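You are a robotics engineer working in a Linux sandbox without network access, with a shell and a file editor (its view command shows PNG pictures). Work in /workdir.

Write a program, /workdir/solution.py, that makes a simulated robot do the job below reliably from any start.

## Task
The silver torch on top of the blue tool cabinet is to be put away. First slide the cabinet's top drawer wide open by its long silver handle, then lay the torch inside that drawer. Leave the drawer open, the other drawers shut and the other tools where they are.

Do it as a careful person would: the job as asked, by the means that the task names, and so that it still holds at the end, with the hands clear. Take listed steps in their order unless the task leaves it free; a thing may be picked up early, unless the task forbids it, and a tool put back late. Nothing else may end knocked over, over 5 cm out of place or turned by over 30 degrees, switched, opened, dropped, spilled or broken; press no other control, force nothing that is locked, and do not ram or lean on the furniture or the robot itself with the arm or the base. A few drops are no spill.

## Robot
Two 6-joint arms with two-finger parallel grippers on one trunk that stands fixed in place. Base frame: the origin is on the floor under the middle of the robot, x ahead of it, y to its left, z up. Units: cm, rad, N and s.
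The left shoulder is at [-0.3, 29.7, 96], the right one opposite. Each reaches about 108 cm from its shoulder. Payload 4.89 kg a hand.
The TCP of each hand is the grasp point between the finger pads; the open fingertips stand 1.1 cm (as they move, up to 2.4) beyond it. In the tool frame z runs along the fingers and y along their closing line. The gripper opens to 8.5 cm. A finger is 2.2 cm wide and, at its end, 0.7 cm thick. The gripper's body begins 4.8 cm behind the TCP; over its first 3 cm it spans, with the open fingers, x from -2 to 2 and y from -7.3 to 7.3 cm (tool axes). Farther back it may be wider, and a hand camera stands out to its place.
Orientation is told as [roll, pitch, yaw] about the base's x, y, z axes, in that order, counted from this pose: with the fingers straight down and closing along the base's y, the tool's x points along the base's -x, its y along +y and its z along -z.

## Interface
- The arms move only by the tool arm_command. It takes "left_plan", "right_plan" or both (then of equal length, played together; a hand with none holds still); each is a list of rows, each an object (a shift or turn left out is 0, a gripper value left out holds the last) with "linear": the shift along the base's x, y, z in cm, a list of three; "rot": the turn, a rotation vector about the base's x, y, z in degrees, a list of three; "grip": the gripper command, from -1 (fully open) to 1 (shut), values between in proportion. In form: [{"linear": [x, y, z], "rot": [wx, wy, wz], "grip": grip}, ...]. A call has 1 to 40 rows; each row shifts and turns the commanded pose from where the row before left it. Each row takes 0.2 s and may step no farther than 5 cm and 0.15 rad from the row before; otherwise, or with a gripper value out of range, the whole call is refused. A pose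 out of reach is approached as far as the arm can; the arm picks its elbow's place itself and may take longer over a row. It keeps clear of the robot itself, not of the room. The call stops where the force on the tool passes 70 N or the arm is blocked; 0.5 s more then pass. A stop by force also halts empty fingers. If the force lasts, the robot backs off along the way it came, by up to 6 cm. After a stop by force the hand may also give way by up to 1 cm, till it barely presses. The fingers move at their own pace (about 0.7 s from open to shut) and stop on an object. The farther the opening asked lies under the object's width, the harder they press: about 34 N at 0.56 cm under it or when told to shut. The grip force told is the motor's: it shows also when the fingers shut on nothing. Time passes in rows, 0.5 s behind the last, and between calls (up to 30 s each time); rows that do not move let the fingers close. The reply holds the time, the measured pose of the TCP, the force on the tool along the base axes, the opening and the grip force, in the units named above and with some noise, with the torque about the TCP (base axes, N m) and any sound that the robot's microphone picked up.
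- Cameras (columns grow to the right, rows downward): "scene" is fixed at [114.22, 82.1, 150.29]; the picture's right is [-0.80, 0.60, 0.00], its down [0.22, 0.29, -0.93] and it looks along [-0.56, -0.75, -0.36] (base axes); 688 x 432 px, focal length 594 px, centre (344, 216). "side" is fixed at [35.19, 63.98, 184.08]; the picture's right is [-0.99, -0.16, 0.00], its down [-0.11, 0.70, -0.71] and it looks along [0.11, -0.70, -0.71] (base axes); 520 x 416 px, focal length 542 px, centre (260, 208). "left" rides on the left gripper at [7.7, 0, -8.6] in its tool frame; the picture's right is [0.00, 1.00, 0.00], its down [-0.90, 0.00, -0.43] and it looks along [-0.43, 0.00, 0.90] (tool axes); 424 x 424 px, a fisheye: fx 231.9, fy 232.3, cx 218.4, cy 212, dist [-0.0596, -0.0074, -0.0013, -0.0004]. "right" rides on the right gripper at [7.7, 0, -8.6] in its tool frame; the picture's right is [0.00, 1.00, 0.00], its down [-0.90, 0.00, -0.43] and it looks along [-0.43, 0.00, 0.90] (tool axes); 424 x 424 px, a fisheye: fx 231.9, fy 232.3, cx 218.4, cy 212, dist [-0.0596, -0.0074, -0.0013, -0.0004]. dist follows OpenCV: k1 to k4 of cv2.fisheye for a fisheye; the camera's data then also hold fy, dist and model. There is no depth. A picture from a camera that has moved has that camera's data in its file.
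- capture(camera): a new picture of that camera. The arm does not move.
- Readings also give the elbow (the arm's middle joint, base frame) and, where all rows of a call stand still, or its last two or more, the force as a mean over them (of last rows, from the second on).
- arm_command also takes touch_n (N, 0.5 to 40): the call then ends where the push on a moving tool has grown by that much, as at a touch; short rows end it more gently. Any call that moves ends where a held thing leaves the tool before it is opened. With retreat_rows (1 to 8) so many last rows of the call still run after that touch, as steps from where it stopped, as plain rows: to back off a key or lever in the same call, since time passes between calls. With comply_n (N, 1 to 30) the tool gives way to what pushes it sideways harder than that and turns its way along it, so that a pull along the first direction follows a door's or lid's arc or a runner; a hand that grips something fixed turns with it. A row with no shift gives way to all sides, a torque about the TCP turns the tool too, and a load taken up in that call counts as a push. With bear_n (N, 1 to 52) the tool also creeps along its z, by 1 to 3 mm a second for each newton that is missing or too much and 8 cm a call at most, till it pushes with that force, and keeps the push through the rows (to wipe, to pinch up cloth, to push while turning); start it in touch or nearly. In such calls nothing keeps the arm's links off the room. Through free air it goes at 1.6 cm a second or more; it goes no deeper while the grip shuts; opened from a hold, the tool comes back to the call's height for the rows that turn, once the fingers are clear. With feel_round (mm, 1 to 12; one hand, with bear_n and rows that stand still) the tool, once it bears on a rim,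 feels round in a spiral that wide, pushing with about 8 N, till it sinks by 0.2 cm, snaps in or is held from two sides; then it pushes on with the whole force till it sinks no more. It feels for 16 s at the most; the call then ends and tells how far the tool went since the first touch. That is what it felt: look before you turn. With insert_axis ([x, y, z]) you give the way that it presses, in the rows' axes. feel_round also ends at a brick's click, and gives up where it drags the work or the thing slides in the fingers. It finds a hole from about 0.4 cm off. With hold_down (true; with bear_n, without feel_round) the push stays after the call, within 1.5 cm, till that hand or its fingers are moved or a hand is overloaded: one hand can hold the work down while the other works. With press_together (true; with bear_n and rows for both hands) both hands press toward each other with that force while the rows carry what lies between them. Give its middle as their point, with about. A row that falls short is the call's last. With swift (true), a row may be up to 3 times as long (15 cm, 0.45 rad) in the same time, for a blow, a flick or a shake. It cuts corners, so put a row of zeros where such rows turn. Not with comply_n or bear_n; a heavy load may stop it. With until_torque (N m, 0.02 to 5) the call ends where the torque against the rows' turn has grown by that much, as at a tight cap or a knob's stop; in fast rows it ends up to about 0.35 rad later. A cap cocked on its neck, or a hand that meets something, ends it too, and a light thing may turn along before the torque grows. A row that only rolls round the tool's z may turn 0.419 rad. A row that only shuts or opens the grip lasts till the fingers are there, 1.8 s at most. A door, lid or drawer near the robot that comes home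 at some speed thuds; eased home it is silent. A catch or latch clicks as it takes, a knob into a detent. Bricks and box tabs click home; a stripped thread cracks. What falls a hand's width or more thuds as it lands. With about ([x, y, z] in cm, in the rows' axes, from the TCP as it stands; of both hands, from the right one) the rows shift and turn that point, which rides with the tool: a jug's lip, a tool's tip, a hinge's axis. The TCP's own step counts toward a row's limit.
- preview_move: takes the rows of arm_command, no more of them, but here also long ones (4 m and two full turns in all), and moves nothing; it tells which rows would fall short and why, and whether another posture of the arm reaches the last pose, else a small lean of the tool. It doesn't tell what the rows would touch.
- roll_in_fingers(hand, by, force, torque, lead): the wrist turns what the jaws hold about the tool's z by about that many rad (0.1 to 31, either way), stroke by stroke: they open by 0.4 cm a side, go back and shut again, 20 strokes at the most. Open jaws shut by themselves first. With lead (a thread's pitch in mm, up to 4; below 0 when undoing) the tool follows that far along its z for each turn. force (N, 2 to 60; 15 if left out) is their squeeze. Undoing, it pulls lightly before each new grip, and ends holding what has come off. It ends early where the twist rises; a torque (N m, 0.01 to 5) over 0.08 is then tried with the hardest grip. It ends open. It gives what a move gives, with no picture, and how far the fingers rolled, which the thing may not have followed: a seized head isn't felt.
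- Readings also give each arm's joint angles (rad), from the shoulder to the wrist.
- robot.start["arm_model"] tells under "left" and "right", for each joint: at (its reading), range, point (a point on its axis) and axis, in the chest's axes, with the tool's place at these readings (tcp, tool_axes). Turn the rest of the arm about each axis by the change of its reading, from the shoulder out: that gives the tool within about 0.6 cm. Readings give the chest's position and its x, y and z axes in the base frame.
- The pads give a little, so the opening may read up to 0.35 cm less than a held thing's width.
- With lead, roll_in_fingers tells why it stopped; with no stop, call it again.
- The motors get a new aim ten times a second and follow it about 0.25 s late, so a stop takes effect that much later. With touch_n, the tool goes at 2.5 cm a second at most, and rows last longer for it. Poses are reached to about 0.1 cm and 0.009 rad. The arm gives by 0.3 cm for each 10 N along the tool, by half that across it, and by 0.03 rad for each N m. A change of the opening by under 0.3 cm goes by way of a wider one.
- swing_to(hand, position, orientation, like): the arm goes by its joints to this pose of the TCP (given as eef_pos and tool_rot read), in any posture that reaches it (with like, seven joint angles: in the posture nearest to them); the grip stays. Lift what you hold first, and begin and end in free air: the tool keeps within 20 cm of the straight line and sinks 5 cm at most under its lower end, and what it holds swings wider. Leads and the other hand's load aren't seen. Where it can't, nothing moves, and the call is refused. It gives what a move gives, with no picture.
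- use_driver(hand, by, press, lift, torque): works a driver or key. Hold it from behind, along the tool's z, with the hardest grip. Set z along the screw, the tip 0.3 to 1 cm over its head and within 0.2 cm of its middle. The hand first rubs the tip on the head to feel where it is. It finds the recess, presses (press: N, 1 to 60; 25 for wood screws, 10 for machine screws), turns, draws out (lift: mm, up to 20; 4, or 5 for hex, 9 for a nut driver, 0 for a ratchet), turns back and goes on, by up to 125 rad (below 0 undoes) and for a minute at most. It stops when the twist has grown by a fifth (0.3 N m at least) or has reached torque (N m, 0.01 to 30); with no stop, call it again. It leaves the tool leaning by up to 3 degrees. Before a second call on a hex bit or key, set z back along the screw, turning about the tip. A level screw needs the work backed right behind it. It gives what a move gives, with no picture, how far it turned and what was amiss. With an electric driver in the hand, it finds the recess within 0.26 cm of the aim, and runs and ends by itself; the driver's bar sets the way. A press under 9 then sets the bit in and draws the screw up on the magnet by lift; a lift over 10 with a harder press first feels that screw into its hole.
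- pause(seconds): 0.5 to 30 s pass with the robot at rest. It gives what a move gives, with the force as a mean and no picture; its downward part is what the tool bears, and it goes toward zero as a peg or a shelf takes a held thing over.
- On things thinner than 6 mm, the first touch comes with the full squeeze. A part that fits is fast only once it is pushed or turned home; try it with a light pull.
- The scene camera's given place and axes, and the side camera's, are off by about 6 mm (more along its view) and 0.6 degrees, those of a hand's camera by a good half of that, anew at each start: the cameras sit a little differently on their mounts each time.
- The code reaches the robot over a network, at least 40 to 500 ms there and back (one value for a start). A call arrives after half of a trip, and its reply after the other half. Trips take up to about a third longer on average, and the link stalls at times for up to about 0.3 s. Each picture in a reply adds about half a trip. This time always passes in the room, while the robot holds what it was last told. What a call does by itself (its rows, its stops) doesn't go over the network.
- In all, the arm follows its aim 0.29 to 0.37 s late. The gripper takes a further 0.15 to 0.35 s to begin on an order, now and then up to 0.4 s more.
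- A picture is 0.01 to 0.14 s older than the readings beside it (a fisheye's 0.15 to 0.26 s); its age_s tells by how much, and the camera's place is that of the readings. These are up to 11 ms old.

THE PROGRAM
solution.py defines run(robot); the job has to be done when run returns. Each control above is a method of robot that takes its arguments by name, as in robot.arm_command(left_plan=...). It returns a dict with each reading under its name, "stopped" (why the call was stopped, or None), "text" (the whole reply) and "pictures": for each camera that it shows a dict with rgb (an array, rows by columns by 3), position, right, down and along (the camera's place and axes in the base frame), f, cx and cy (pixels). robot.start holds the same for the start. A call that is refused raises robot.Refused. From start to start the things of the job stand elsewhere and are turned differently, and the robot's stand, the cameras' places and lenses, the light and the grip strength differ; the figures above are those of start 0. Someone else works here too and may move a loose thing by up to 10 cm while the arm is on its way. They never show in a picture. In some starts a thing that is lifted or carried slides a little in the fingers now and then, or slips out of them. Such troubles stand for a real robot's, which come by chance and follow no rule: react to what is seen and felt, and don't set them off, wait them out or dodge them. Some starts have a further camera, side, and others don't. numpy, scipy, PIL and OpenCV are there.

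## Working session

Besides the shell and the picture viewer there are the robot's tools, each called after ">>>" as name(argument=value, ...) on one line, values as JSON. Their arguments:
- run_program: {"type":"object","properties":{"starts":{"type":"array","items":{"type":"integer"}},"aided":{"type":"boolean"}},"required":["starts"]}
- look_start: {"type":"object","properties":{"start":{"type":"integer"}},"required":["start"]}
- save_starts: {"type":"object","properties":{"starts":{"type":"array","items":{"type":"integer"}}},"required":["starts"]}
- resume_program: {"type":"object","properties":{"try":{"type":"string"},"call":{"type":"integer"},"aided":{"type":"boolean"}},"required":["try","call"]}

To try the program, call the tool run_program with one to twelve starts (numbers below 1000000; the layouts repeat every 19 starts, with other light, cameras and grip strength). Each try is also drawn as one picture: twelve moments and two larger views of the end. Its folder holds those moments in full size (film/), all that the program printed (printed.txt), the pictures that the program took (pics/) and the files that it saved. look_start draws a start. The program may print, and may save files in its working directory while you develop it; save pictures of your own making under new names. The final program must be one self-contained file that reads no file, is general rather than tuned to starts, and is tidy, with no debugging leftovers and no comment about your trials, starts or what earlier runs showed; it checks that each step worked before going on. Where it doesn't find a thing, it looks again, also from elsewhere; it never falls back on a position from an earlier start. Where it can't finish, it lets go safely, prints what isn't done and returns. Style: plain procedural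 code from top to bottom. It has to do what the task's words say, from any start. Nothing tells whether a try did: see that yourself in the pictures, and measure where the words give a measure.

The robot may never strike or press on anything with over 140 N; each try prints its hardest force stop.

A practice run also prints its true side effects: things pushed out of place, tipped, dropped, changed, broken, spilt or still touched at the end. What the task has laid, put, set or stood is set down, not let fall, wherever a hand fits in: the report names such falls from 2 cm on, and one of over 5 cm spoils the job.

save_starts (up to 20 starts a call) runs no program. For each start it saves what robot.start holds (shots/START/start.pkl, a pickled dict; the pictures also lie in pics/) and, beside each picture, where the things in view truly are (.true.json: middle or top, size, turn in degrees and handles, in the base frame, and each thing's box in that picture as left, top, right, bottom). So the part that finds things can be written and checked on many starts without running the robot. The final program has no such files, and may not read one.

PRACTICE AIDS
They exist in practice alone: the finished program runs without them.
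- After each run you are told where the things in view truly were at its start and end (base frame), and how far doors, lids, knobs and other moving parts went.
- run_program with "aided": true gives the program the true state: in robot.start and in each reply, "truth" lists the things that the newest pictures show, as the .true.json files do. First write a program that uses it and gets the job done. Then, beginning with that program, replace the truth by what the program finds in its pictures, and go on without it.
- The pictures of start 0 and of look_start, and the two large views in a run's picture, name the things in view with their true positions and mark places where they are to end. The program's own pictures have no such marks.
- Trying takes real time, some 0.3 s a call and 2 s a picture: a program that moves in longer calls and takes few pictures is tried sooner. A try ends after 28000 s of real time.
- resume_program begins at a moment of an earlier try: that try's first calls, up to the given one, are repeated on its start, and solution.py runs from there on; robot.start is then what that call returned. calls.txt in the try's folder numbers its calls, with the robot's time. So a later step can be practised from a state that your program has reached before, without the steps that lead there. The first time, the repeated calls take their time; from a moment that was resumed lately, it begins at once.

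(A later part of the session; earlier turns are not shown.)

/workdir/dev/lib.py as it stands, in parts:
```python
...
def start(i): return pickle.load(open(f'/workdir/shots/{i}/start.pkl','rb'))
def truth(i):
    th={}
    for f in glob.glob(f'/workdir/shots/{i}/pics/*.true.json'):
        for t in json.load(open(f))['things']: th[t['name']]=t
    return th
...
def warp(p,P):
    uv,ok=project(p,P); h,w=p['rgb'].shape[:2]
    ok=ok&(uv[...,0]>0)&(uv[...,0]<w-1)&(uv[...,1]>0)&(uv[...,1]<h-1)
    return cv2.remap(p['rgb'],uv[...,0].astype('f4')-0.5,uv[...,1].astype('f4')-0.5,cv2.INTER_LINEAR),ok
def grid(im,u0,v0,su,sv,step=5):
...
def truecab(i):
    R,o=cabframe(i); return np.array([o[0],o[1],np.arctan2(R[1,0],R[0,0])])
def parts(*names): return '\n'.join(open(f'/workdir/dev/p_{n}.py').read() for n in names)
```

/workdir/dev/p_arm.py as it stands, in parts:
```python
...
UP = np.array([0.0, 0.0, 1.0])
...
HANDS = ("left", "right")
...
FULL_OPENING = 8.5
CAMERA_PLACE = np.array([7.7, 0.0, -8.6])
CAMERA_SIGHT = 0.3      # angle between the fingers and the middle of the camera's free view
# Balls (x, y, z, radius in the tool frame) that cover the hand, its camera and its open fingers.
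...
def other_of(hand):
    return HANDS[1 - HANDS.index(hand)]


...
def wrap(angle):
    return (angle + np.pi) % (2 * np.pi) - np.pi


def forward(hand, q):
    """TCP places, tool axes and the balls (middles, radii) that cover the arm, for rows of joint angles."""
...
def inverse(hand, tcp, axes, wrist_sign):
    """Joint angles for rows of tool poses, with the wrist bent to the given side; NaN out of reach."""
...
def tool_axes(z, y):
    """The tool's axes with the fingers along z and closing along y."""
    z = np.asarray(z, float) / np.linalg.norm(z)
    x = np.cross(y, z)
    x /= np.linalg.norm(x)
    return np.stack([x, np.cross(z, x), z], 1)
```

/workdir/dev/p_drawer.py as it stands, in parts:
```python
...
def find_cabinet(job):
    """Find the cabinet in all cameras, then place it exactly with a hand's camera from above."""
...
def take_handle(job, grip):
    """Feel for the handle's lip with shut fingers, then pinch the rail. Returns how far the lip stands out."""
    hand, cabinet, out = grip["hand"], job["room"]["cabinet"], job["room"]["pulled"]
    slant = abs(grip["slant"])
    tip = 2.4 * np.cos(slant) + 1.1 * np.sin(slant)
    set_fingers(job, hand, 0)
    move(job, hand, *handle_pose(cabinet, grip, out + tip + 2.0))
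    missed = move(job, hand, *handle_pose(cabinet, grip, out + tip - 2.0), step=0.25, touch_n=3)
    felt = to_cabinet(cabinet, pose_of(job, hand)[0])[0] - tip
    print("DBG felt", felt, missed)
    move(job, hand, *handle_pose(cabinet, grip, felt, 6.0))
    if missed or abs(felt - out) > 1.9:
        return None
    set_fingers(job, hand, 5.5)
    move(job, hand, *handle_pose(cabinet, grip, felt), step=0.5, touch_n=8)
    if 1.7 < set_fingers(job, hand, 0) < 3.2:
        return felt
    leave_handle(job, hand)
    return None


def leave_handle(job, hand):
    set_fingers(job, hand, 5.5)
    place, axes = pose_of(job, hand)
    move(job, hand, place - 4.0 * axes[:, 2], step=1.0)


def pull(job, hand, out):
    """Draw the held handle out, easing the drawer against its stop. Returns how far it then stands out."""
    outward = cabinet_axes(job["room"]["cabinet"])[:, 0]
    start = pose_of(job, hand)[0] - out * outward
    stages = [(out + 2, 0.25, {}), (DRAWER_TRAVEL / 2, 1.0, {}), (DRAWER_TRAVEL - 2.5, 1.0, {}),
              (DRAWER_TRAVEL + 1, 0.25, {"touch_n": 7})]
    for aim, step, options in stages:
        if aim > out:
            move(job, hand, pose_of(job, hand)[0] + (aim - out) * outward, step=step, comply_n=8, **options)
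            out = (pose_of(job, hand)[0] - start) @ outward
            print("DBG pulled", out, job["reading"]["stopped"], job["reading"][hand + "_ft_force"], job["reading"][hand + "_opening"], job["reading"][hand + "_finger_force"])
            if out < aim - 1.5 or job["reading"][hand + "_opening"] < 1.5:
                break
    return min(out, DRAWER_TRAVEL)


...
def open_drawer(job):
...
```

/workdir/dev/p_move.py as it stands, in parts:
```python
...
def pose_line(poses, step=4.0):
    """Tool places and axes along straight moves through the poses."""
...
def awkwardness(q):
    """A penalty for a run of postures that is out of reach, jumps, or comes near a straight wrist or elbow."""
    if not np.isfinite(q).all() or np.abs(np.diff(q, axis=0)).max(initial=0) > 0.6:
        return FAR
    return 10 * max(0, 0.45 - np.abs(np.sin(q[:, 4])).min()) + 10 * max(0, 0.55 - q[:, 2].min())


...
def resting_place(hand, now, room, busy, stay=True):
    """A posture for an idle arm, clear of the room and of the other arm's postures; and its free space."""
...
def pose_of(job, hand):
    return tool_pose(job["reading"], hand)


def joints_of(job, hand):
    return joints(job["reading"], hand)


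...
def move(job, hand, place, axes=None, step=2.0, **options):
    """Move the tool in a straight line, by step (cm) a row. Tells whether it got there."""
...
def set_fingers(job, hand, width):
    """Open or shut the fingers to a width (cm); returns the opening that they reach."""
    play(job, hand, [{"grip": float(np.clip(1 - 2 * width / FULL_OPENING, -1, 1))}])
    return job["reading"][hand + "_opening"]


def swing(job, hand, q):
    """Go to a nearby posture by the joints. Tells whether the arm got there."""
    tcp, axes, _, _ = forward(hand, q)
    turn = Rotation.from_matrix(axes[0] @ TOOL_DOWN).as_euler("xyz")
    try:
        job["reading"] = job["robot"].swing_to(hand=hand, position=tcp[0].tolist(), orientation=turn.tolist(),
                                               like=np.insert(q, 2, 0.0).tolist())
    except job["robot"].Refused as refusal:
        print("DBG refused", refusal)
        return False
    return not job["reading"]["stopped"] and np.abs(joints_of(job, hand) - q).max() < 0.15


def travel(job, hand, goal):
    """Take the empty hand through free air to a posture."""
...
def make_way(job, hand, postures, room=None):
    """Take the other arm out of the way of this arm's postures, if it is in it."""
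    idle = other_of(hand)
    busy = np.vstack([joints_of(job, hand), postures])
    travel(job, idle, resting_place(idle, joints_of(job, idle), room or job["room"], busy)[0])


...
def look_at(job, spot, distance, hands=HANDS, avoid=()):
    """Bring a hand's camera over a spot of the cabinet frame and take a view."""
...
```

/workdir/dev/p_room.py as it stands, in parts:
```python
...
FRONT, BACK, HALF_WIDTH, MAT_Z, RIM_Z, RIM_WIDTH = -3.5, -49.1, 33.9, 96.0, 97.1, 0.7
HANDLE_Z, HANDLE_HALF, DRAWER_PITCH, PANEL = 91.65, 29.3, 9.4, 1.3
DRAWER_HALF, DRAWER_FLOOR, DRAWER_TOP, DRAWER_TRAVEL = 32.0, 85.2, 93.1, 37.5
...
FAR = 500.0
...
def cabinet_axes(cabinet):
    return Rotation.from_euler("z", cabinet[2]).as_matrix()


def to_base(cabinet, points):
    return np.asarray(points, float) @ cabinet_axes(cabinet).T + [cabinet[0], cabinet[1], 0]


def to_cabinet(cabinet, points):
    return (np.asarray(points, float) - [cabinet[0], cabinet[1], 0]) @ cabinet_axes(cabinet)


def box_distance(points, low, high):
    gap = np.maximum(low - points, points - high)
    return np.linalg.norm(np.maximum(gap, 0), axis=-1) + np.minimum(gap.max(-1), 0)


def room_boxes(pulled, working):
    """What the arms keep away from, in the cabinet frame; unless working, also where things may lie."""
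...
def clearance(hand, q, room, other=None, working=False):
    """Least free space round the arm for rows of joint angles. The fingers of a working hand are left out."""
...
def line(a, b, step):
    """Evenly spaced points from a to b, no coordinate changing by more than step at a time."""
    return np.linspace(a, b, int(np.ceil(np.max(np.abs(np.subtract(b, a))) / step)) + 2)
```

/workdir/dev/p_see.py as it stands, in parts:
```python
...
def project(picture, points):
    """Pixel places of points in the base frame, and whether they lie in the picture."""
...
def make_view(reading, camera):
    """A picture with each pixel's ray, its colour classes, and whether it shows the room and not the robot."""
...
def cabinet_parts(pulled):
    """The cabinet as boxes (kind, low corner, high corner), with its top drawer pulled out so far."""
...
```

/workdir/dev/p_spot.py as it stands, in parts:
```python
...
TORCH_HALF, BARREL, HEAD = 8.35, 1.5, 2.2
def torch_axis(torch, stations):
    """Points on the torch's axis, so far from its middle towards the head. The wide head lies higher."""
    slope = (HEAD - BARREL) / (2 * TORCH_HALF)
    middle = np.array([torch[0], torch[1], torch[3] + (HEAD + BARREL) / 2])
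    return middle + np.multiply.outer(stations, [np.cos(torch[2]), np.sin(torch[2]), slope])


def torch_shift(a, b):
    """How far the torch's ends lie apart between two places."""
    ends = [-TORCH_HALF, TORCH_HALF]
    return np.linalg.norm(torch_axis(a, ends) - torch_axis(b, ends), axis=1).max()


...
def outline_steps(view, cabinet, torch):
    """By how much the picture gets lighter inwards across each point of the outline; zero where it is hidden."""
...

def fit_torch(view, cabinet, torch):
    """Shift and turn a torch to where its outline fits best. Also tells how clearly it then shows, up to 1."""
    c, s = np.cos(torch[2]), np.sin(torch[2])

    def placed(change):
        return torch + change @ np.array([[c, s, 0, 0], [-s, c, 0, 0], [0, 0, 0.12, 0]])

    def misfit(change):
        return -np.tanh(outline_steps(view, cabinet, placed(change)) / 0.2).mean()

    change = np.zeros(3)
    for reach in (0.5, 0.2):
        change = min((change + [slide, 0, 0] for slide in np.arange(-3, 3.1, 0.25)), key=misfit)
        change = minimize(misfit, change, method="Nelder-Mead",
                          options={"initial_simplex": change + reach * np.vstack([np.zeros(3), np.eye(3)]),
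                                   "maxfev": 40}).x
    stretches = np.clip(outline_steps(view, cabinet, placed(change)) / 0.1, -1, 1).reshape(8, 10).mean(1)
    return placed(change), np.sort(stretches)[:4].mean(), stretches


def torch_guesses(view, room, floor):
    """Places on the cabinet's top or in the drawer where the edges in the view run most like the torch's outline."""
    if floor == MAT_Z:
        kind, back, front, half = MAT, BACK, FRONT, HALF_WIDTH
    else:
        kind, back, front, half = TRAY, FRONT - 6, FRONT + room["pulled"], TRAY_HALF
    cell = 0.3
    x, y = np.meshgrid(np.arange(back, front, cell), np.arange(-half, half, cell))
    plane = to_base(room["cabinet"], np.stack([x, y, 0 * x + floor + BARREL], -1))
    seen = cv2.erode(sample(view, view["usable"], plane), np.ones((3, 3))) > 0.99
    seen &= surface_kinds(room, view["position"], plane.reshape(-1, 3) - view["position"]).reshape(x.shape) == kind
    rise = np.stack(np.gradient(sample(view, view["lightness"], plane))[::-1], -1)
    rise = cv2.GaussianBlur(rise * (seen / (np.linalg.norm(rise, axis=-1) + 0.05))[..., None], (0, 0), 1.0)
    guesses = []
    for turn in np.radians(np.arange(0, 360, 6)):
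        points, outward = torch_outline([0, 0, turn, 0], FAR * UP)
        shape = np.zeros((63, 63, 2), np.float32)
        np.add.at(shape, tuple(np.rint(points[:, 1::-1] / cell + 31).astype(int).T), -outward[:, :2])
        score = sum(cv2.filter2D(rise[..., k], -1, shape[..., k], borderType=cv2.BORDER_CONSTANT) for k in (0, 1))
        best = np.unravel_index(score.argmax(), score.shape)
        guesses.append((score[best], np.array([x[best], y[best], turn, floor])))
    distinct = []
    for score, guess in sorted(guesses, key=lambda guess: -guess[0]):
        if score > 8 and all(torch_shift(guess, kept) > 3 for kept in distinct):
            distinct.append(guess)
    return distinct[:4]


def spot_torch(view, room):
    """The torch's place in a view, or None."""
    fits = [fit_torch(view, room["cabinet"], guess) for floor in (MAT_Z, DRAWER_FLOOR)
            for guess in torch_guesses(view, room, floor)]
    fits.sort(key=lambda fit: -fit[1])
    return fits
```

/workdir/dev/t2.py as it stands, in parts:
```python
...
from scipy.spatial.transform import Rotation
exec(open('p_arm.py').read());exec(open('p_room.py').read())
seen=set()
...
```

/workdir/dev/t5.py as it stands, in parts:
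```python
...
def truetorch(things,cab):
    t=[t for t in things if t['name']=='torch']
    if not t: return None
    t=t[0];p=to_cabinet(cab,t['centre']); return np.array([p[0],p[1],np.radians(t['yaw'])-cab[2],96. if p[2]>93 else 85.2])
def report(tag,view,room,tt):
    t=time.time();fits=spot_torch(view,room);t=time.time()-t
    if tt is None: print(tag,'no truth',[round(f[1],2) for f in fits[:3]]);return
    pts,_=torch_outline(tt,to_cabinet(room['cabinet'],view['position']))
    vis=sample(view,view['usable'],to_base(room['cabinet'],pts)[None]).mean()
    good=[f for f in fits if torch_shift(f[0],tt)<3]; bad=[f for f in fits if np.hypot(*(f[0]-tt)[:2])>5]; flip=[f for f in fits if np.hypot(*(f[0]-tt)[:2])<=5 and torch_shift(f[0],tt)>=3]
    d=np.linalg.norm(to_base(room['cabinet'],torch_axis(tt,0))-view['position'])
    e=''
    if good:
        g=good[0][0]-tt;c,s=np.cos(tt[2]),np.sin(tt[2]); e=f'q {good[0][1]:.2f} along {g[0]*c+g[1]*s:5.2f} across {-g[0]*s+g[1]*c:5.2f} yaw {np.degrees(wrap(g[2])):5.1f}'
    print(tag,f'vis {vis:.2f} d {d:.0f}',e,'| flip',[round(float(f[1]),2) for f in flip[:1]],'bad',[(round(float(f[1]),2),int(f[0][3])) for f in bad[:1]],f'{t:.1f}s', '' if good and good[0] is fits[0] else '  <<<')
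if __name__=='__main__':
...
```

View /workdir/dev/z.png

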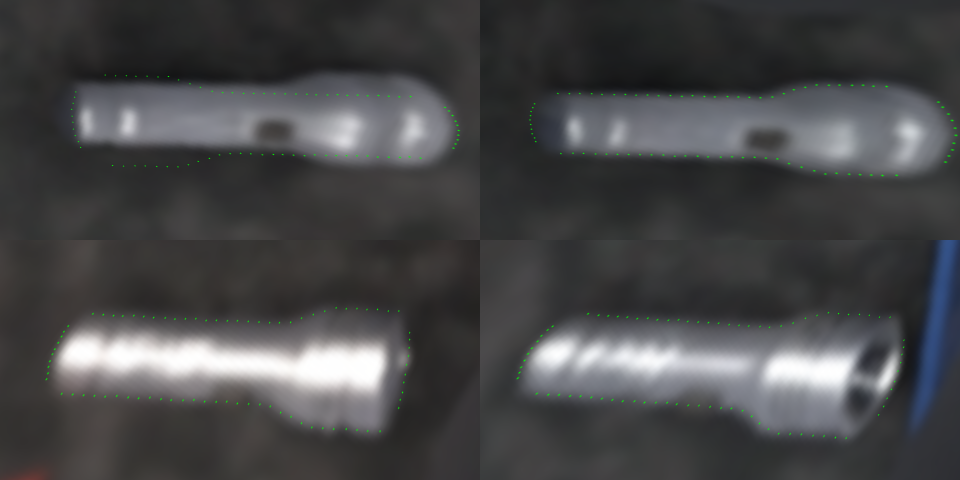

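```bash
cd /workdir/dev; python3 - <<'EOF'
s=open('p_spot.py').read()
a=s.index('def fit_torch'); b=s.index('def torch_guesses')
s=s[:a]+'''def fit_torch(view, cabinet, torch):
    """Shift and turn a torch to where its outline fits best: its place, its misfit, and how whole it shows."""
    c, s = np.cos(torch[2]), np.sin(torch[2])

    def placed(change):
        return torch + change @ np.array([[c, s, 0, 0], [-s, c, 0, 0], [0, 0, 0.12, 0]])

    def misfit(change):
        return -np.tanh(outline_steps(view, cabinet, placed(change)) / 0.25).mean()

    change = np.zeros(3)
    for reach in (0.5, 0.2):
        change = min((change + [slide, 0, 0] for slide in np.arange(-3, 3.1, 0.25)), key=misfit)
        change = minimize(misfit, change, method="Nelder-Mead",
                          options={"initial_simplex": change + reach * np.vstack([np.zeros(3), np.eye(3)]),
                                   "maxfev": 40}).x
    stretches = np.clip(outline_steps(view, cabinet, placed(change)) / 0.1, -1, 1).reshape(8, 10).mean(1)
    return placed(change), misfit(change), np.sort(stretches)[:4].mean()


'''+s[b:]
a=s.index('def spot_torch')
s=s[:a]+'''def spot_torch(view, room):
    """The torch's place in a view, or None."""
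    fits = [fit_torch(view, room["cabinet"], guess) for floor in (MAT_Z, DRAWER_FLOOR)
            for guess in torch_guesses(view, room, floor)]
    print("DBG fits", [np.round([*f[0], f[1], f[2]], 2).tolist() for f in sorted(fits, key=lambda fit: -fit[2])[:2]])
    fits = [fit for fit in fits if fit[2] > 0.62]
    return min(fits, key=lambda fit: fit[1])[0] if fits else None
'''
open('p_spot.py','w').write(s)
s=open('t5.py').read()
s=s.replace("t=time.time();fits=spot_torch(view,room);","t=time.time();fits=allfits(view,room);")
s=s.replace("def report","""def allfits(view,room):
    fits=[fit_torch(view, room["cabinet"], guess) for floor in (MAT_Z, DRAWER_FLOOR) for guess in torch_guesses(view, room, floor)]
    return [(f[0],f[2],f[1]) for f in sorted(fits,key=lambda f:(f[2]<=0.62,f[1] if f[2]>0.62 else -f[2]))]
def report""")
s=s.replace("e=f'q {good[0][1]:.2f}","e=f'q {good[0][1]:.2f} m {good[0][2]:.2f}").replace("[round(float(f[1]),2) for f in flip[:1]]","[(round(float(f[1]),2),round(float(f[2]),2)) for f in flip[:1]]")
open('t5.py','w').write(s)
s=open('p_arm.py').read()
s=s.replace("CAMERA_SIGHT = 0.3 ","CAMERA_SIGHT = 0.15")
open('p_arm.py','w').write(s)
EOF
cat > p_torch.py <<'EOF'

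# ---------------------------------------------------------------- putting the torch away

HOVER, LIFT = 10.0, 5.5
SEARCH_SPOTS = [(-26, 16, MAT_Z), (-26, -16, MAT_Z), (15, 14, DRAWER_FLOOR), (15, -14, DRAWER_FLOOR),
                (-26, 0, MAT_Z), (15, 0, DRAWER_FLOOR)]


def find_torch(job, likely=()):
    """Look at the likely spots, then all over the cabinet's top and the drawer, until the torch shows."""
    for spot in [*likely, *SEARCH_SPOTS]:
        views = []
        for distance in (38, 30):
            views.append(look_at(job, spot, distance, avoid=views))
            torch = spot_torch(views[-1], job["room"])
            if torch is not None:
                return torch
    raise RuntimeError("the torch is not to be seen on the cabinet or in the drawer")


def grip_pose(cabinet, torch, grip, back=0.0, raised=0.0):
    """The tool round the barrel of a torch, or drawn back along the fingers, or raised."""
    lean = Rotation.from_euler("yxz", [grip["tilt"], grip["roll"], torch[2]]).as_matrix()
    axes = lean @ tool_axes(-UP, [0, grip["side"], 0])
    place = torch_axis(torch, grip["station"]) - (grip["short"] + back) * axes[:, 2] + raised * UP
    return to_base(cabinet, place), cabinet_axes(cabinet) @ axes


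def finger_room(room, torch, grip):
    """Least gap between the cabinet and the fingers as they come down round the barrel and shut on it."""
    half = line(BARREL, grip["width"] / 2, 0.3)
    tip = np.sqrt(5.7 ** 2 - (half - 0.6) ** 2) - 3.27      # the fingertips swing on an arc
    points = np.concatenate([np.stack([x + 0 * half, side * (half + out), tip - behind - back], 1)
                             for out, behind in ((0, 0), (0.7, 0), (1.3, 1.5), (3, 4))
                             for x, side, back in product((-1.1, 0, 1.1), (1, -1), (0, 2, 4))])
    place, axes = grip_pose(np.zeros(3), torch, grip)
    boxes = [part[1:] for part in cabinet_parts(0)[:6]] + list(room_boxes(room["pulled"], True)[1:7])
    return min(box_distance(place + points @ axes.T, *box).min() for box in boxes)


def carry_poses(cabinet, torch, grip):
    """The tool with the torch just lifted, over its place in the drawer, set down there, and drawn back."""
    goal = grip["goal"]
    return [grip_pose(cabinet, torch, grip, raised=LIFT),
            grip_pose(cabinet, goal, grip, raised=torch[3] + LIFT - goal[3]),
            grip_pose(cabinet, goal, grip), grip_pose(cabinet, goal, grip, back=HOVER + 8)]


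def strain(job, hand, poses):
    """A cost for how cramped the arm is along the poses, and its postures there."""
    q = inverse(hand, *pose_line(poses), 1)
    cost = awkwardness(q)
    if cost < FAR:
        free = clearance(hand, q, job["room"], working=True).min()
        cost += 3 - min(free, 3) if free > 0.3 else FAR
    return cost, q


def plan_grips(job, torch, failed):
    """The ways to take hold of the torch with their costs, the best first. Grips that failed cost more."""
    room, options = job["room"], []
    fingerings = sorted((4 * (short - 0.9) + (6 - width) + abs(station + 2.6) + 3 * failed.count((station, width)),
                         station, width, short)
                        for station, width, short in product((-2.6, -4.2), (6, 5, 4.2), np.arange(0.9, 2.0, 0.2)))
    for tilt, roll in product(np.radians([0, 15, -15, 30, -30]), np.radians([0, 7, -7, 14, -14, 20, -20, 26, -26])):
        for cost, station, width, short in fingerings:
            grip = {"tilt": tilt, "roll": roll, "side": 1, "station": station, "width": width, "short": short}
            if finger_room(room, torch, grip) > 0.3:
                break
        else:
            continue
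        for hand, side in product(HANDS, (1, -1)):
            grip = dict(grip, hand=hand, side=side)
            poses = [grip_pose(room["cabinet"], torch, grip, back) for back in (HOVER, 0)]
            cramp, q = strain(job, hand, poses)
            if cramp < FAR and clearance(hand, q[0], room)[0] > 0.3:
                options.append((cost + cramp + abs(tilt) + 3 * abs(roll), dict(grip, postures=q)))
    return sorted(options, key=lambda option: option[0])


def plan_transfer(job, torch, failed):
    """Choose the grip and the place in the drawer that make the roomiest whole move."""
    room = job["room"]
    middle = FRONT + (room["pulled"] - PANEL) / 2
    goals = sorted((abs(x) / 4 + abs(y) / 15 + abs(turn) / 2, middle + x, y, torch[2] + turn, DRAWER_FLOOR)
                   for x, y, turn in product((0, 4, -3), (0, 8, -8, 15, -15), np.radians(np.arange(-120, 121, 30))))
    best = (FAR, None)
    for grip_cost, grip in plan_grips(job, torch, failed)[:40]:
        hand, idle = grip["hand"], other_of(grip["hand"])
        for goal_cost, *goal in goals:
            if grip_cost + goal_cost > best[0] - 0.2:
                break
            plan = dict(grip, goal=np.array(goal))
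            poses = [grip_pose(room["cabinet"], torch, plan)] + carry_poses(room["cabinet"], torch, plan)
            cramp, q = strain(job, hand, poses)
            if grip_cost + goal_cost + cramp < best[0]:
                plan["postures"] = np.vstack([grip["postures"], q])
                if resting_place(idle, joints_of(job, idle), room, plan["postures"])[1] > 1:
                    best = (grip_cost + goal_cost + cramp, plan)
    if best[1] is None:
        raise RuntimeError("no arm has room to take the torch from where it lies")
    print("DBG plan", round(best[0], 1), {k: v if k == "hand" else np.round(v, 2).tolist() for k, v in best[1].items() if k != "postures"})
    return best[1]


def holding(job, hand):
    return abs(job["reading"][hand + "_opening"] - 2 * BARREL) < 0.7 and job["reading"][hand + "_finger_force"] > 5


def hover_over(job, torch, plan):
    """Bring the open hand over the torch and look again. Returns where the torch now lies, or None."""
    hand = plan["hand"]
    make_way(job, hand, plan["postures"])
    travel(job, hand, plan["postures"][0])
    set_fingers(job, hand, FULL_OPENING)
    return spot_torch(look(job, hand), job["room"])


def take_torch(job, torch, plan):
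    """Come down round the barrel and shut the fingers. Tells whether they hold it; if not, they draw back."""
    hand, cabinet = plan["hand"], job["room"]["cabinet"]
    place, axes = grip_pose(cabinet, torch, plan)
    set_fingers(job, hand, plan["width"])
    move(job, hand, *grip_pose(cabinet, torch, plan, HOVER - 2), step=1.0)
    move(job, hand, place, axes, step=0.5, touch_n=5)
    print("DBG down", np.round(pose_of(job, hand)[0] - place, 2), job["reading"]["stopped"], job["reading"][hand + "_ft_force"])
    if np.linalg.norm(pose_of(job, hand)[0] - place) < 0.6:
        set_fingers(job, hand, 0)
        print("DBG shut", job["reading"][hand + "_opening"], job["reading"][hand + "_finger_force"], job["reading"][hand + "_ft_force"])
        if holding(job, hand):
            return True
    release(job, hand, plan["width"], HOVER)
    return False


def set_down(job, hand, pose):
    """Lower the held torch to where the pose has it lie, till the surface bears it. Tells whether it does."""
    place, axes = pose
    for above, step in ((1.5, 0.5), (-1.0, 0.2)):
        if holding(job, hand) and not move(job, hand, place + above * UP, axes, step=step, touch_n=8):
            break
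    print("DBG set", np.round(pose_of(job, hand)[0] - place, 2), job["reading"]["stopped"], job["reading"][hand + "_ft_force"], job["reading"][hand + "_opening"])
    return holding(job, hand) and pose_of(job, hand)[0][2] < place[2] + 1.5


def carry_torch(job, torch, plan):
    """Lift the held torch, carry it over the drawer and lay it in. Tells whether it was laid there."""
    hand, cabinet = plan["hand"], job["room"]["cabinet"]
    lifted, over, down, _ = carry_poses(cabinet, torch, plan)
    arrived = move(job, hand, *lifted, step=1.0) and holding(job, hand) and move(job, hand, *over)
    print("DBG carried", arrived, job["reading"]["stopped"], job["reading"][hand + "_opening"], job["reading"][hand + "_ft_force"])
    if not arrived and holding(job, hand):
        move(job, hand, *lifted)
        down = grip_pose(cabinet, torch, plan)
    laid = holding(job, hand) and set_down(job, hand, down)
    release(job, hand, plan["width"], HOVER)
    return arrived and laid


def put_torch_away(job):
    room, failed = job["room"], []
    torch = find_torch(job)
    for _ in range(10):
        plan = plan_transfer(job, torch, failed)
        hand, laid = plan["hand"], False
        seen = hover_over(job, torch, plan)
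        if seen is not None and torch_shift(seen, torch) > 2.5:
            torch = seen
            continue
        if seen is not None and take_torch(job, seen, plan):
            laid = carry_torch(job, seen, plan)
        else:
            failed.append((plan["station"], plan["width"]))
        x, y, _ = to_cabinet(room["cabinet"], pose_of(job, hand)[0])
        torch = find_torch(job, [(x, y, MAT_Z if x < FRONT else DRAWER_FLOOR)])
        if laid and torch[3] == DRAWER_FLOOR:
            return
    raise RuntimeError("the torch could not be laid in the drawer")
EOF
cat > p_run.py <<'EOF'


def let_go(job):
    """Free both hands; a torch that is held is first lowered till something bears it."""
    for hand in HANDS:
        place, axes = pose_of(job, hand)
        if job["reading"][hand + "_finger_force"] > 5 and job["reading"][hand + "_opening"] > 1:
            if axes[2, 2] < -0.5:
                move(job, hand, place - 20 * UP, step=0.5, touch_n=8)
            release(job, hand, 5.5, 4.0)


def run(robot):
    job = {"robot": robot, "reading": robot.start}
    undone = "the drawer is not open and the torch is not put away"
    try:
        find_cabinet(job)
        open_drawer(job)
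        undone = "the torch is not laid in the drawer"
        put_torch_away(job)
        print("Done: the torch lies in the open top drawer.")
    except (RuntimeError, robot.Refused) as trouble:
        print(f"Not done: {undone} ({trouble}).")
        let_go(job)
EOF
python3 - <<'EOF'
s=open('p_drawer.py').read()
a=s.index('def leave_handle'); b=s.index('def pull(')
s=s[:a]+s[b:]
s=s.replace('leave_handle(job, hand)','release(job, hand, 5.5, 4.0)')
open('p_drawer.py','w').write(s)
s=open('p_move.py').read()
s=s.replace('def swing(job','''def release(job, hand, width, back):
    """Open the fingers to a width and draw the hand back along them."""
    set_fingers(job, hand, width)
    place, axes = pose_of(job, hand)
    move(job, hand, place - back * axes[:, 2], step=1.0)


def swing(job''')
open('p_move.py','w').write(s)
EOF
cat > x3.py <<'EOF'

import pickle
_n=[0]; _log=open('dbg.txt','w'); _print=print
def print(*a):
    _print(*a,file=_log,flush=True)
    if not str(a[0]).startswith('DBG'): _print(*a)
def look(job,camera):
    job["reading"] = job["robot"].pause(seconds=0.5)
    r=job["robot"].capture(camera=camera); _n[0]+=1
    r=dict(job['reading'],pictures=r['pictures'],truth=r.get('truth'))
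    pickle.dump((camera,r,job.get('room'),job['robot'].start.get('truth')),open(f'view{_n[0]:02d}.pkl','wb'))
    t=[t for t in r['truth'] or [] if t['name']=='torch']
    print('DBG view',_n[0],camera,'t',r['time_s'],[(np.round(to_cabinet(job['room']['cabinet'],x['centre']),2).tolist(),round(float(wrap(np.radians(x['yaw'])-job['room']['cabinet'][2])%(2*np.pi)),2)) for x in t if 'room' in job])
    return make_view(r,camera)
EOF
cat > build.sh <<'EOF'
cd /workdir/dev; cat p_head.py p_arm.py p_room.py p_see.py p_spot.py p_move.py p_drawer.py p_torch.py p_run.py $1 > ../solution.py
EOF
cat > sim2.py <<'EOF'
# offline test of the torch planner
from lib import *
import sys
exec(parts('head','arm','room','see','spot','move','drawer','torch'))
from t5 import truetorch
if __name__=='__main__':
  for i in map(int,sys.argv[1:]):
    t=time.time();cab=truecab(i);tt=truetorch(truth(i).values(),cab)
    job=dict(reading=start(i),room=dict(cabinet=cab,pulled=37.5))
    print(i,np.round(tt,1),end=' ')
    try: plan_transfer(job,tt,[])
    except RuntimeError as e: print(e)
    print('   ',round(time.time()-t,1))
EOF
python3 sim2.py $(seq 0 18); python3 t5.py starts 40 | grep -v side | grep 'vis 1\|vis 0.9'
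```

```text
0 [-18.5  17.8  -2.8  96. ] DBG plan 1.9 {'tilt': -0.26, 'roll': 0.0, 'side': 1, 'station': -2.6, 'width': 6, 'short': 1.3, 'hand': 'right', 'goal': [14.6, 0.0, -2.76, 85.2]}
    6.0
1 [-31.6  23.1  -5.1  96. ] no arm has room to take the torch from where it lies
    5.1
2 [-41.   18.2  -3.9  96. ] no arm has room to take the torch from where it lies
    5.4
3 [-23.4  18.7  -4.5  96. ] DBG plan 2.6 {'tilt': -0.26, 'roll': 0.0, 'side': 1, 'station': -2.6, 'width': 6, 'short': 1.3, 'hand': 'right', 'goal': [14.6, 0.0, -4.01, 85.2]}
    5.9
4 [-37.   24.3  -1.8  96. ] no arm has room to take the torch from where it lies
    5.1
5 [-24.2  23.5  -4.9  96. ] no arm has room to take the torch from where it lies
    5.1
6 [-25.9  15.3  -3.1  96. ] DBG plan 2.2 {'tilt': -0.26, 'roll': 0.0, 'side': 1, 'station': -2.6, 'width': 6, 'short': 1.3, 'hand': 'right', 'goal': [14.6, 0.0, -3.14, 85.2]}
    5.3
7 [-20.7  19.9  -4.7  96. ] DBG plan 3.6 {'tilt': -0.26, 'roll': 0.12, 'side': 1, 'station': -2.6, 'width': 6, 'short': 1.5, 'hand': 'right', 'goal': [14.6, 0.0, -3.67, 85.2]}
    6.9
8 [-30.6  19.6  -3.2  96. ] DBG plan 7.9 {'tilt': -0.52, 'roll': -0.12, 'side': -1, 'station': -2.6, 'width': 6, 'short': 1.7, 'hand': 'right', 'goal': [14.6, 0.0, -3.16, 85.2]}
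    8.6
9 [-20.   21.8  -5.5  96. ] DBG plan 7.9 {'tilt': 0.0, 'roll': 0.35, 'side': -1, 'station': -2.6, 'width': 6, 'short': 1.9, 'hand': 'right', 'goal': [14.6, 0.0, -4.94, 85.2]}
    7.1
10 [-34.4  27.   -3.2  96. ] DBG plan 3.4 {'tilt': -0.26, 'roll': 0.0, 'side': 1, 'station': -2.6, 'width': 6, 'short': 1.3, 'hand': 'left', 'goal': [14.6, 15.0, -2.16, 85.2]}
    6.4
11 [-38.9  19.9  -4.3  96. ] DBG plan 9.1 {'tilt': -0.52, 'roll': 0.12, 'side': -1, 'station': -2.6, 'width': 6, 'short': 1.7, 'hand': 'right', 'goal': [14.6, 0.0, -3.3, 85.2]}
    8.7
12 [-18.   21.2  -4.   96. ] DBG plan 2.9 {'tilt': -0.52, 'roll': 0.0, 'side': 1, 'station': -2.6, 'width': 6, 'short': 1.5, 'hand': 'right', 'goal': [14.6, 0.0, -4.01, 85.2]}
    5.4
13 [-29.5  17.3   0.3  96. ] no arm has room to take the torch from where it lies
    5.3
14 [-21.7  22.9  -5.6  96. ] DBG plan 1.3 {'tilt': 0.0, 'roll': 0.0, 'side': 1, 'station': -2.6, 'width': 6, 'short': 1.1, 'hand': 'left', 'goal': [14.6, 8.0, -5.57, 85.2]}
    6.0
15 [-36.9  26.3  -0.6  96. ] no arm has room to take the torch from where it lies
    5.1
16 [-33.1  19.5  -1.2  96. ] no arm has room to take the torch from where it lies
    5.1
17 [-35.1  20.1   0.1  96. ] DBG plan 7.5 {'tilt': 0.26, 'roll': 0.24, 'side': 1, 'station': -2.6, 'width': 6, 'short': 1.9, 'hand': 'left', 'goal': [14.6, 0.0, 0.09, 85.2]}
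    5.8
18 [-32.2  14.9  -0.6  96. ] DBG plan 2.7 {'tilt': 0.26, 'roll': 0.0, 'side': 1, 'station': -2.6, 'width': 6, 'short': 1.3, 'hand': 'left', 'goal': [14.6, 8.0, -0.03, 85.2]}
    5.5
0 right vis 1.00 d 46 q 0.81 m -0.82 along  1.07 across -0.19 yaw   0.7 | flip [(0.8, -0.69)] bad [(0.04, 96)] 1.6s 
3 right vis 1.00 d 50 q 1.00 m -0.89 along -0.39 across  0.01 yaw   0.7 | flip [(0.64, -0.66)] bad [(0.18, 96)] 1.6s 
9 right vis 1.00 d 48 q 1.00 m -0.93 along  0.39 across  0.06 yaw   0.2 | flip [(0.23, -0.57)] bad [(0.22, 96)] 1.5s 
12 right vis 1.00 d 51 q 1.00 m -0.93 along  0.12 across  0.88 yaw   1.6 | flip [(0.6, -0.7)] bad [(0.37, 96)] 1.4s 
13 right vis 1.00 d 55 q 1.00 m -0.91 along -0.20 across -0.06 yaw   1.1 | flip [(0.3, -0.55)] bad [] 1.7s 
24 right vis 0.90 d 48 q 0.70 m -0.77 along -0.21 across  0.15 yaw   1.0 | flip [(0.58, -0.64)] bad [] 1.7s 
28 right vis 1.00 d 43 q 1.00 m -0.92 along  0.13 across  0.01 yaw   0.6 | flip [(0.47, -0.59)] bad [(0.16, 96)] 1.7s 
31 right vis 1.00 d 40 q 1.00 m -0.93 along  0.59 across  0.37 yaw   0.3 | flip [(0.52, -0.73)] bad [(0.27, 96)] 1.7s 
38 right vis 0.99 d 54 q 0.91 m -0.84 along  0.09 across  0.29 yaw   1.1 | flip [(0.82, -0.71)] bad [] 2.4s 
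```

```bash
cd /workdir/dev; cat > m7.py <<'EOF'
from sim2 import *
for i in (1,2,4,5,8,9,13,15,16):
    cab=truecab(i);tt=truetorch(truth(i).values(),cab);room=dict(cabinet=cab,pulled=37.5)
    print(i,np.round(cab,2),np.round(to_base(cab,torch_axis(tt,0)),1),round(np.degrees(tt[2]+cab[2])))
    for hand,side,ws in product(HANDS,(1,-1),(1,-1)):
        g=dict(tilt=0,roll=0,side=side,station=-2.6,short=1.0)
        q=inverse(hand,*pose_line([grip_pose(cab,tt,g,b) for b in (10,0)]),ws)
        if np.isnan(q).any(): continue
        _,_,m,r=forward(hand,q); loc=to_cabinet(cab,m[:,2:-5])
        d=np.array([(box_distance(loc,*b)-r[2:-5]).min(0) for b in room_boxes(37.5,True)])
        k=np.unravel_index(d.argmin(),d.shape)
        print('  ',hand,side,ws,np.round(q[-1],2),'free',np.round(clearance(hand,q,room,working=True).min(),1),'box',k[0],'ball',k[1]+2,round(d.min(),1))
EOF
python3 m7.py
```

```text
1 [70.6  -6.9   2.36] [ 76.6 -45.6  97.8] -157
   right 1 1 [-0.22  0.59  1.2   1.79  1.57  2.52] free -2.2 box 10 ball 10 -2.2
   right -1 1 [-0.22  0.59  1.2   1.79  1.57 -0.62] free -2.2 box 10 ball 10 -2.2
2 [74.1  -3.4   2.36] [ 90.2 -45.3  97.8] -88
4 [74.1  -3.4   2.36] [ 83.1 -46.7  97.8] 33
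   right 1 1 [-0.26  0.64  1.11  1.75  1.57 -0.84] free -7.1 box 10 ball 10 -7.1
   right -1 1 [-0.26  0.64  1.11  1.75  1.57  2.3 ] free -7.1 box 10 ball 10 -7.1
5 [77.6   0.2   2.36] [ 78.1 -33.5  97.8] -144
   right 1 1 [-0.05  0.63  1.12  1.76  1.57  2.47] free -4.1 box 10 ball 10 -4.1
   right -1 1 [-0.05  0.63  1.12  1.76  1.57 -0.67] free -4.1 box 10 ball 10 -4.1
8 [74.1  -3.4   2.36] [ 81.9 -38.9  97.8] -46
   right 1 1 [-0.11  0.62  1.15  1.77  1.57  0.69] free -3.8 box 10 ball 10 -3.8
   right -1 1 [-0.11  0.62  1.15  1.77  1.57 -2.45] free -3.8 box 10 ball 10 -3.8
9 [74.1  -3.4   2.36] [ 72.8 -33.   97.8] -178
   right 1 1 [-0.06  0.51  1.32  1.83  1.57  3.04] free -500.0 box 10 ball 11 -1.3
   right -1 1 [-0.06  0.51  1.32  1.83  1.57 -0.1 ] free -1.3 box 10 ball 11 -1.3
13 [74.1  -3.4   2.36] [ 82.7 -36.5  97.8] 155
   right 1 1 [-0.11  0.75  0.92  1.68  1.57 -2.82] free -3.8 box 10 ball 9 -3.8
   right -1 1 [-0.11  0.75  0.92  1.68  1.57  0.32] free -3.8 box 10 ball 9 -3.8
15 [67.   -3.4   2.36] [ 74.5 -48.1  97.8] 99
   right 1 1 [-0.32  0.5   1.34  1.84  1.57 -2.05] free -6.4 box 10 ball 10 -6.4
   right -1 1 [-0.32  0.5   1.34  1.84  1.57  1.09] free -6.4 box 10 ball 10 -6.4
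16 [74.1  -3.4   2.36] [ 83.7 -40.6  97.8] 64
   right 1 1 [-0.19  0.68  1.05  1.73  1.57 -1.31] free -4.3 box 10 ball 10 -4.3
   right -1 1 [-0.19  0.68  1.05  1.73  1.57  1.84] free -4.3 box 10 ball 10 -4.3
```

```bash
cd /workdir/dev; cat > m8.py <<'EOF'
from sim2 import *
# draw candidate boxes into pictures that show the shelf
im=Image.new('RGB',(1400,1300)); k=0
for i,c in ((1,'scene'),(4,'scene'),(10,'scene'),(17,'scene'),(5,'scene'),(14,'scene')):
    r=start(i);p=r['pictures'][c];cab=truecab(i)
    t=Image.fromarray(p['rgb']);d=ImageDraw.Draw(t)
    for z in (100,120,140,160,180):
        P=to_base(cab,[[-50,56,z],[FRONT,56,z],[FRONT,100,z]]);u,v,_=project(p,P)
        d.line(list(zip(u,v)),fill='yellow');d.text((u[1],v[1]),str(z),fill='red')
    im.paste(t,(700*(k%2),433*(k//2)));k+=1
im.save('z.png')
EOF
python3 m8.py
```

```text
(no output)
```

View /workdir/dev/z.png

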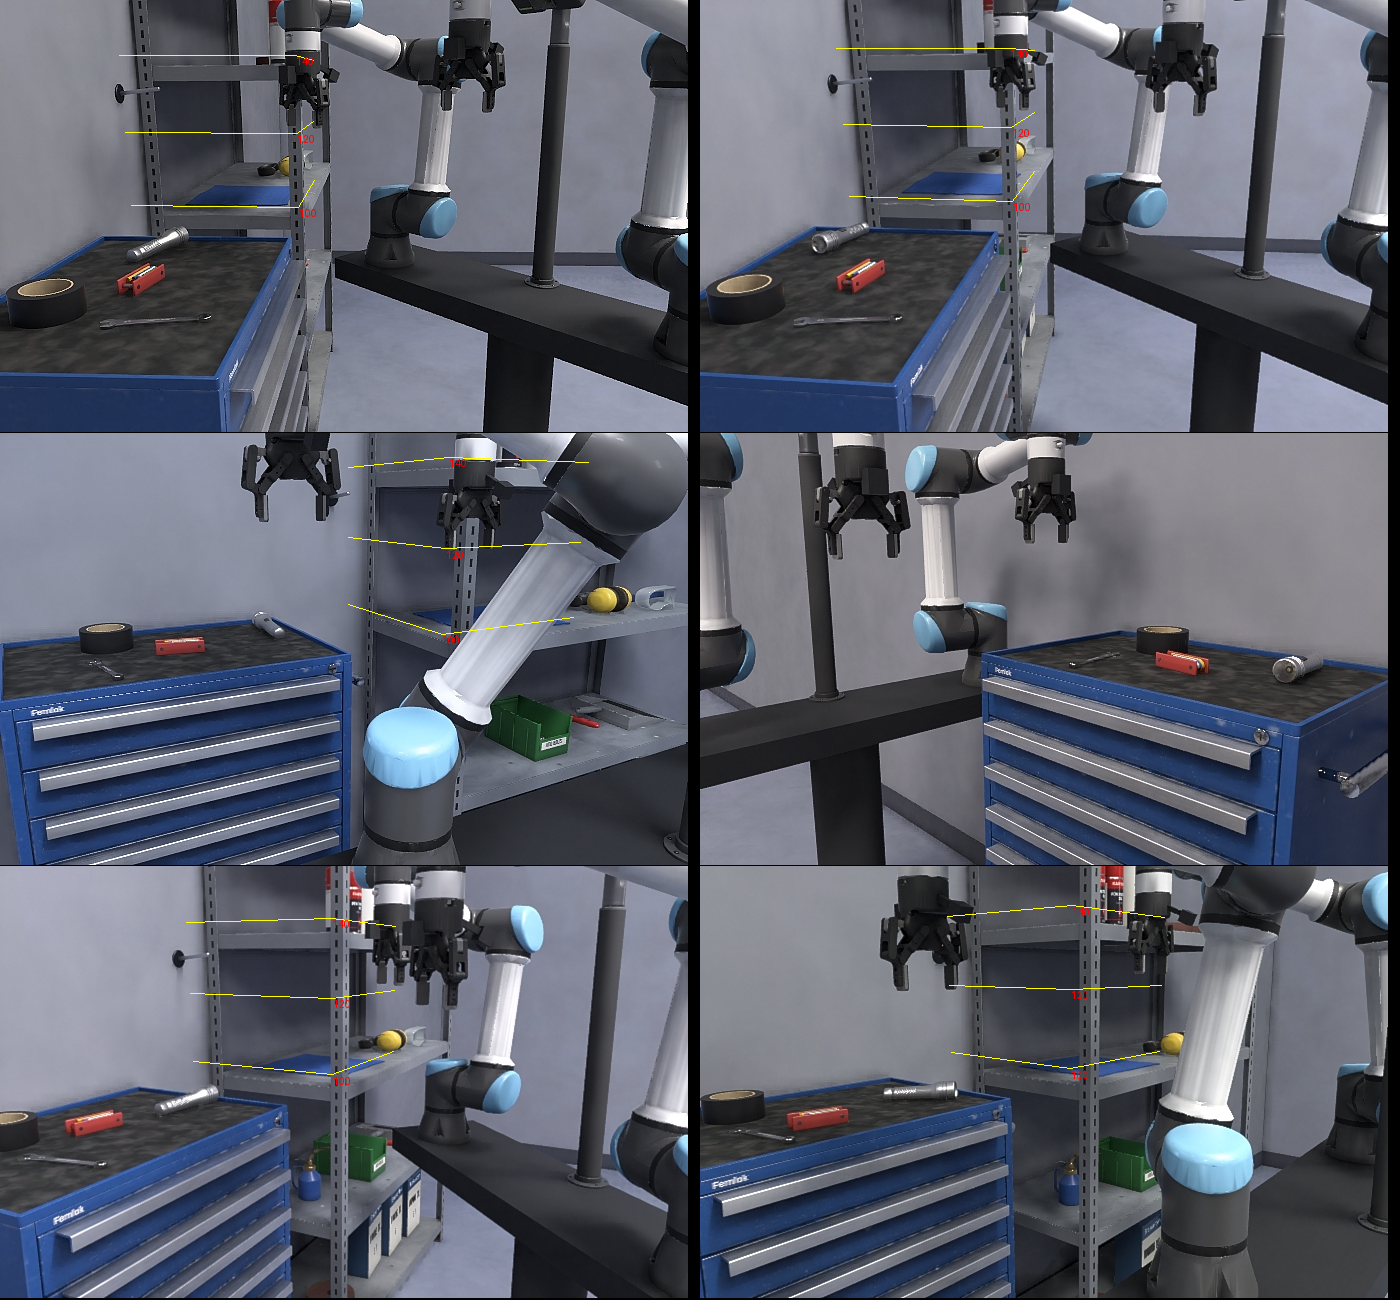

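```bash
cd /workdir/dev; cat > m9.py <<'EOF'
from sim2 import *
# top-down epipolar strips: warp each picture onto the horizontal plane z=const, vertical posts become rays; overlay of plane y'=const
import sys
sel=[(1,'scene'),(4,'scene'),(10,'scene'),(14,'scene'),(18,'scene'),(5,'scene'),(12,'scene'),(2,'scene'),(1,'side'),(10,'side'),(14,'side'),(12,'side')]
im=Image.new('RGB',(1400,1200))
for k,(i,c) in enumerate(sel):
    r=start(i);p=r['pictures'][c];cab=truecab(i)
    X,Y=np.meshgrid(np.arange(-60,10,.2),np.arange(40,120,.2))
    w,ok=warp(p,to_base(cab,np.stack([X,Y,0*X+99.],-1)))
    t=grid(w*ok[...,None],-60,40,.2,.2,10);ImageDraw.Draw(t).text((200,380),f'{i} {c} {np.round(to_cabinet(cab,p["position"]))}',fill='red')
    im.paste(t,(350*(k%4),400*(k//4)))
im.save('z.png')
EOF
python3 m9.py
```

```text
(no output)
```

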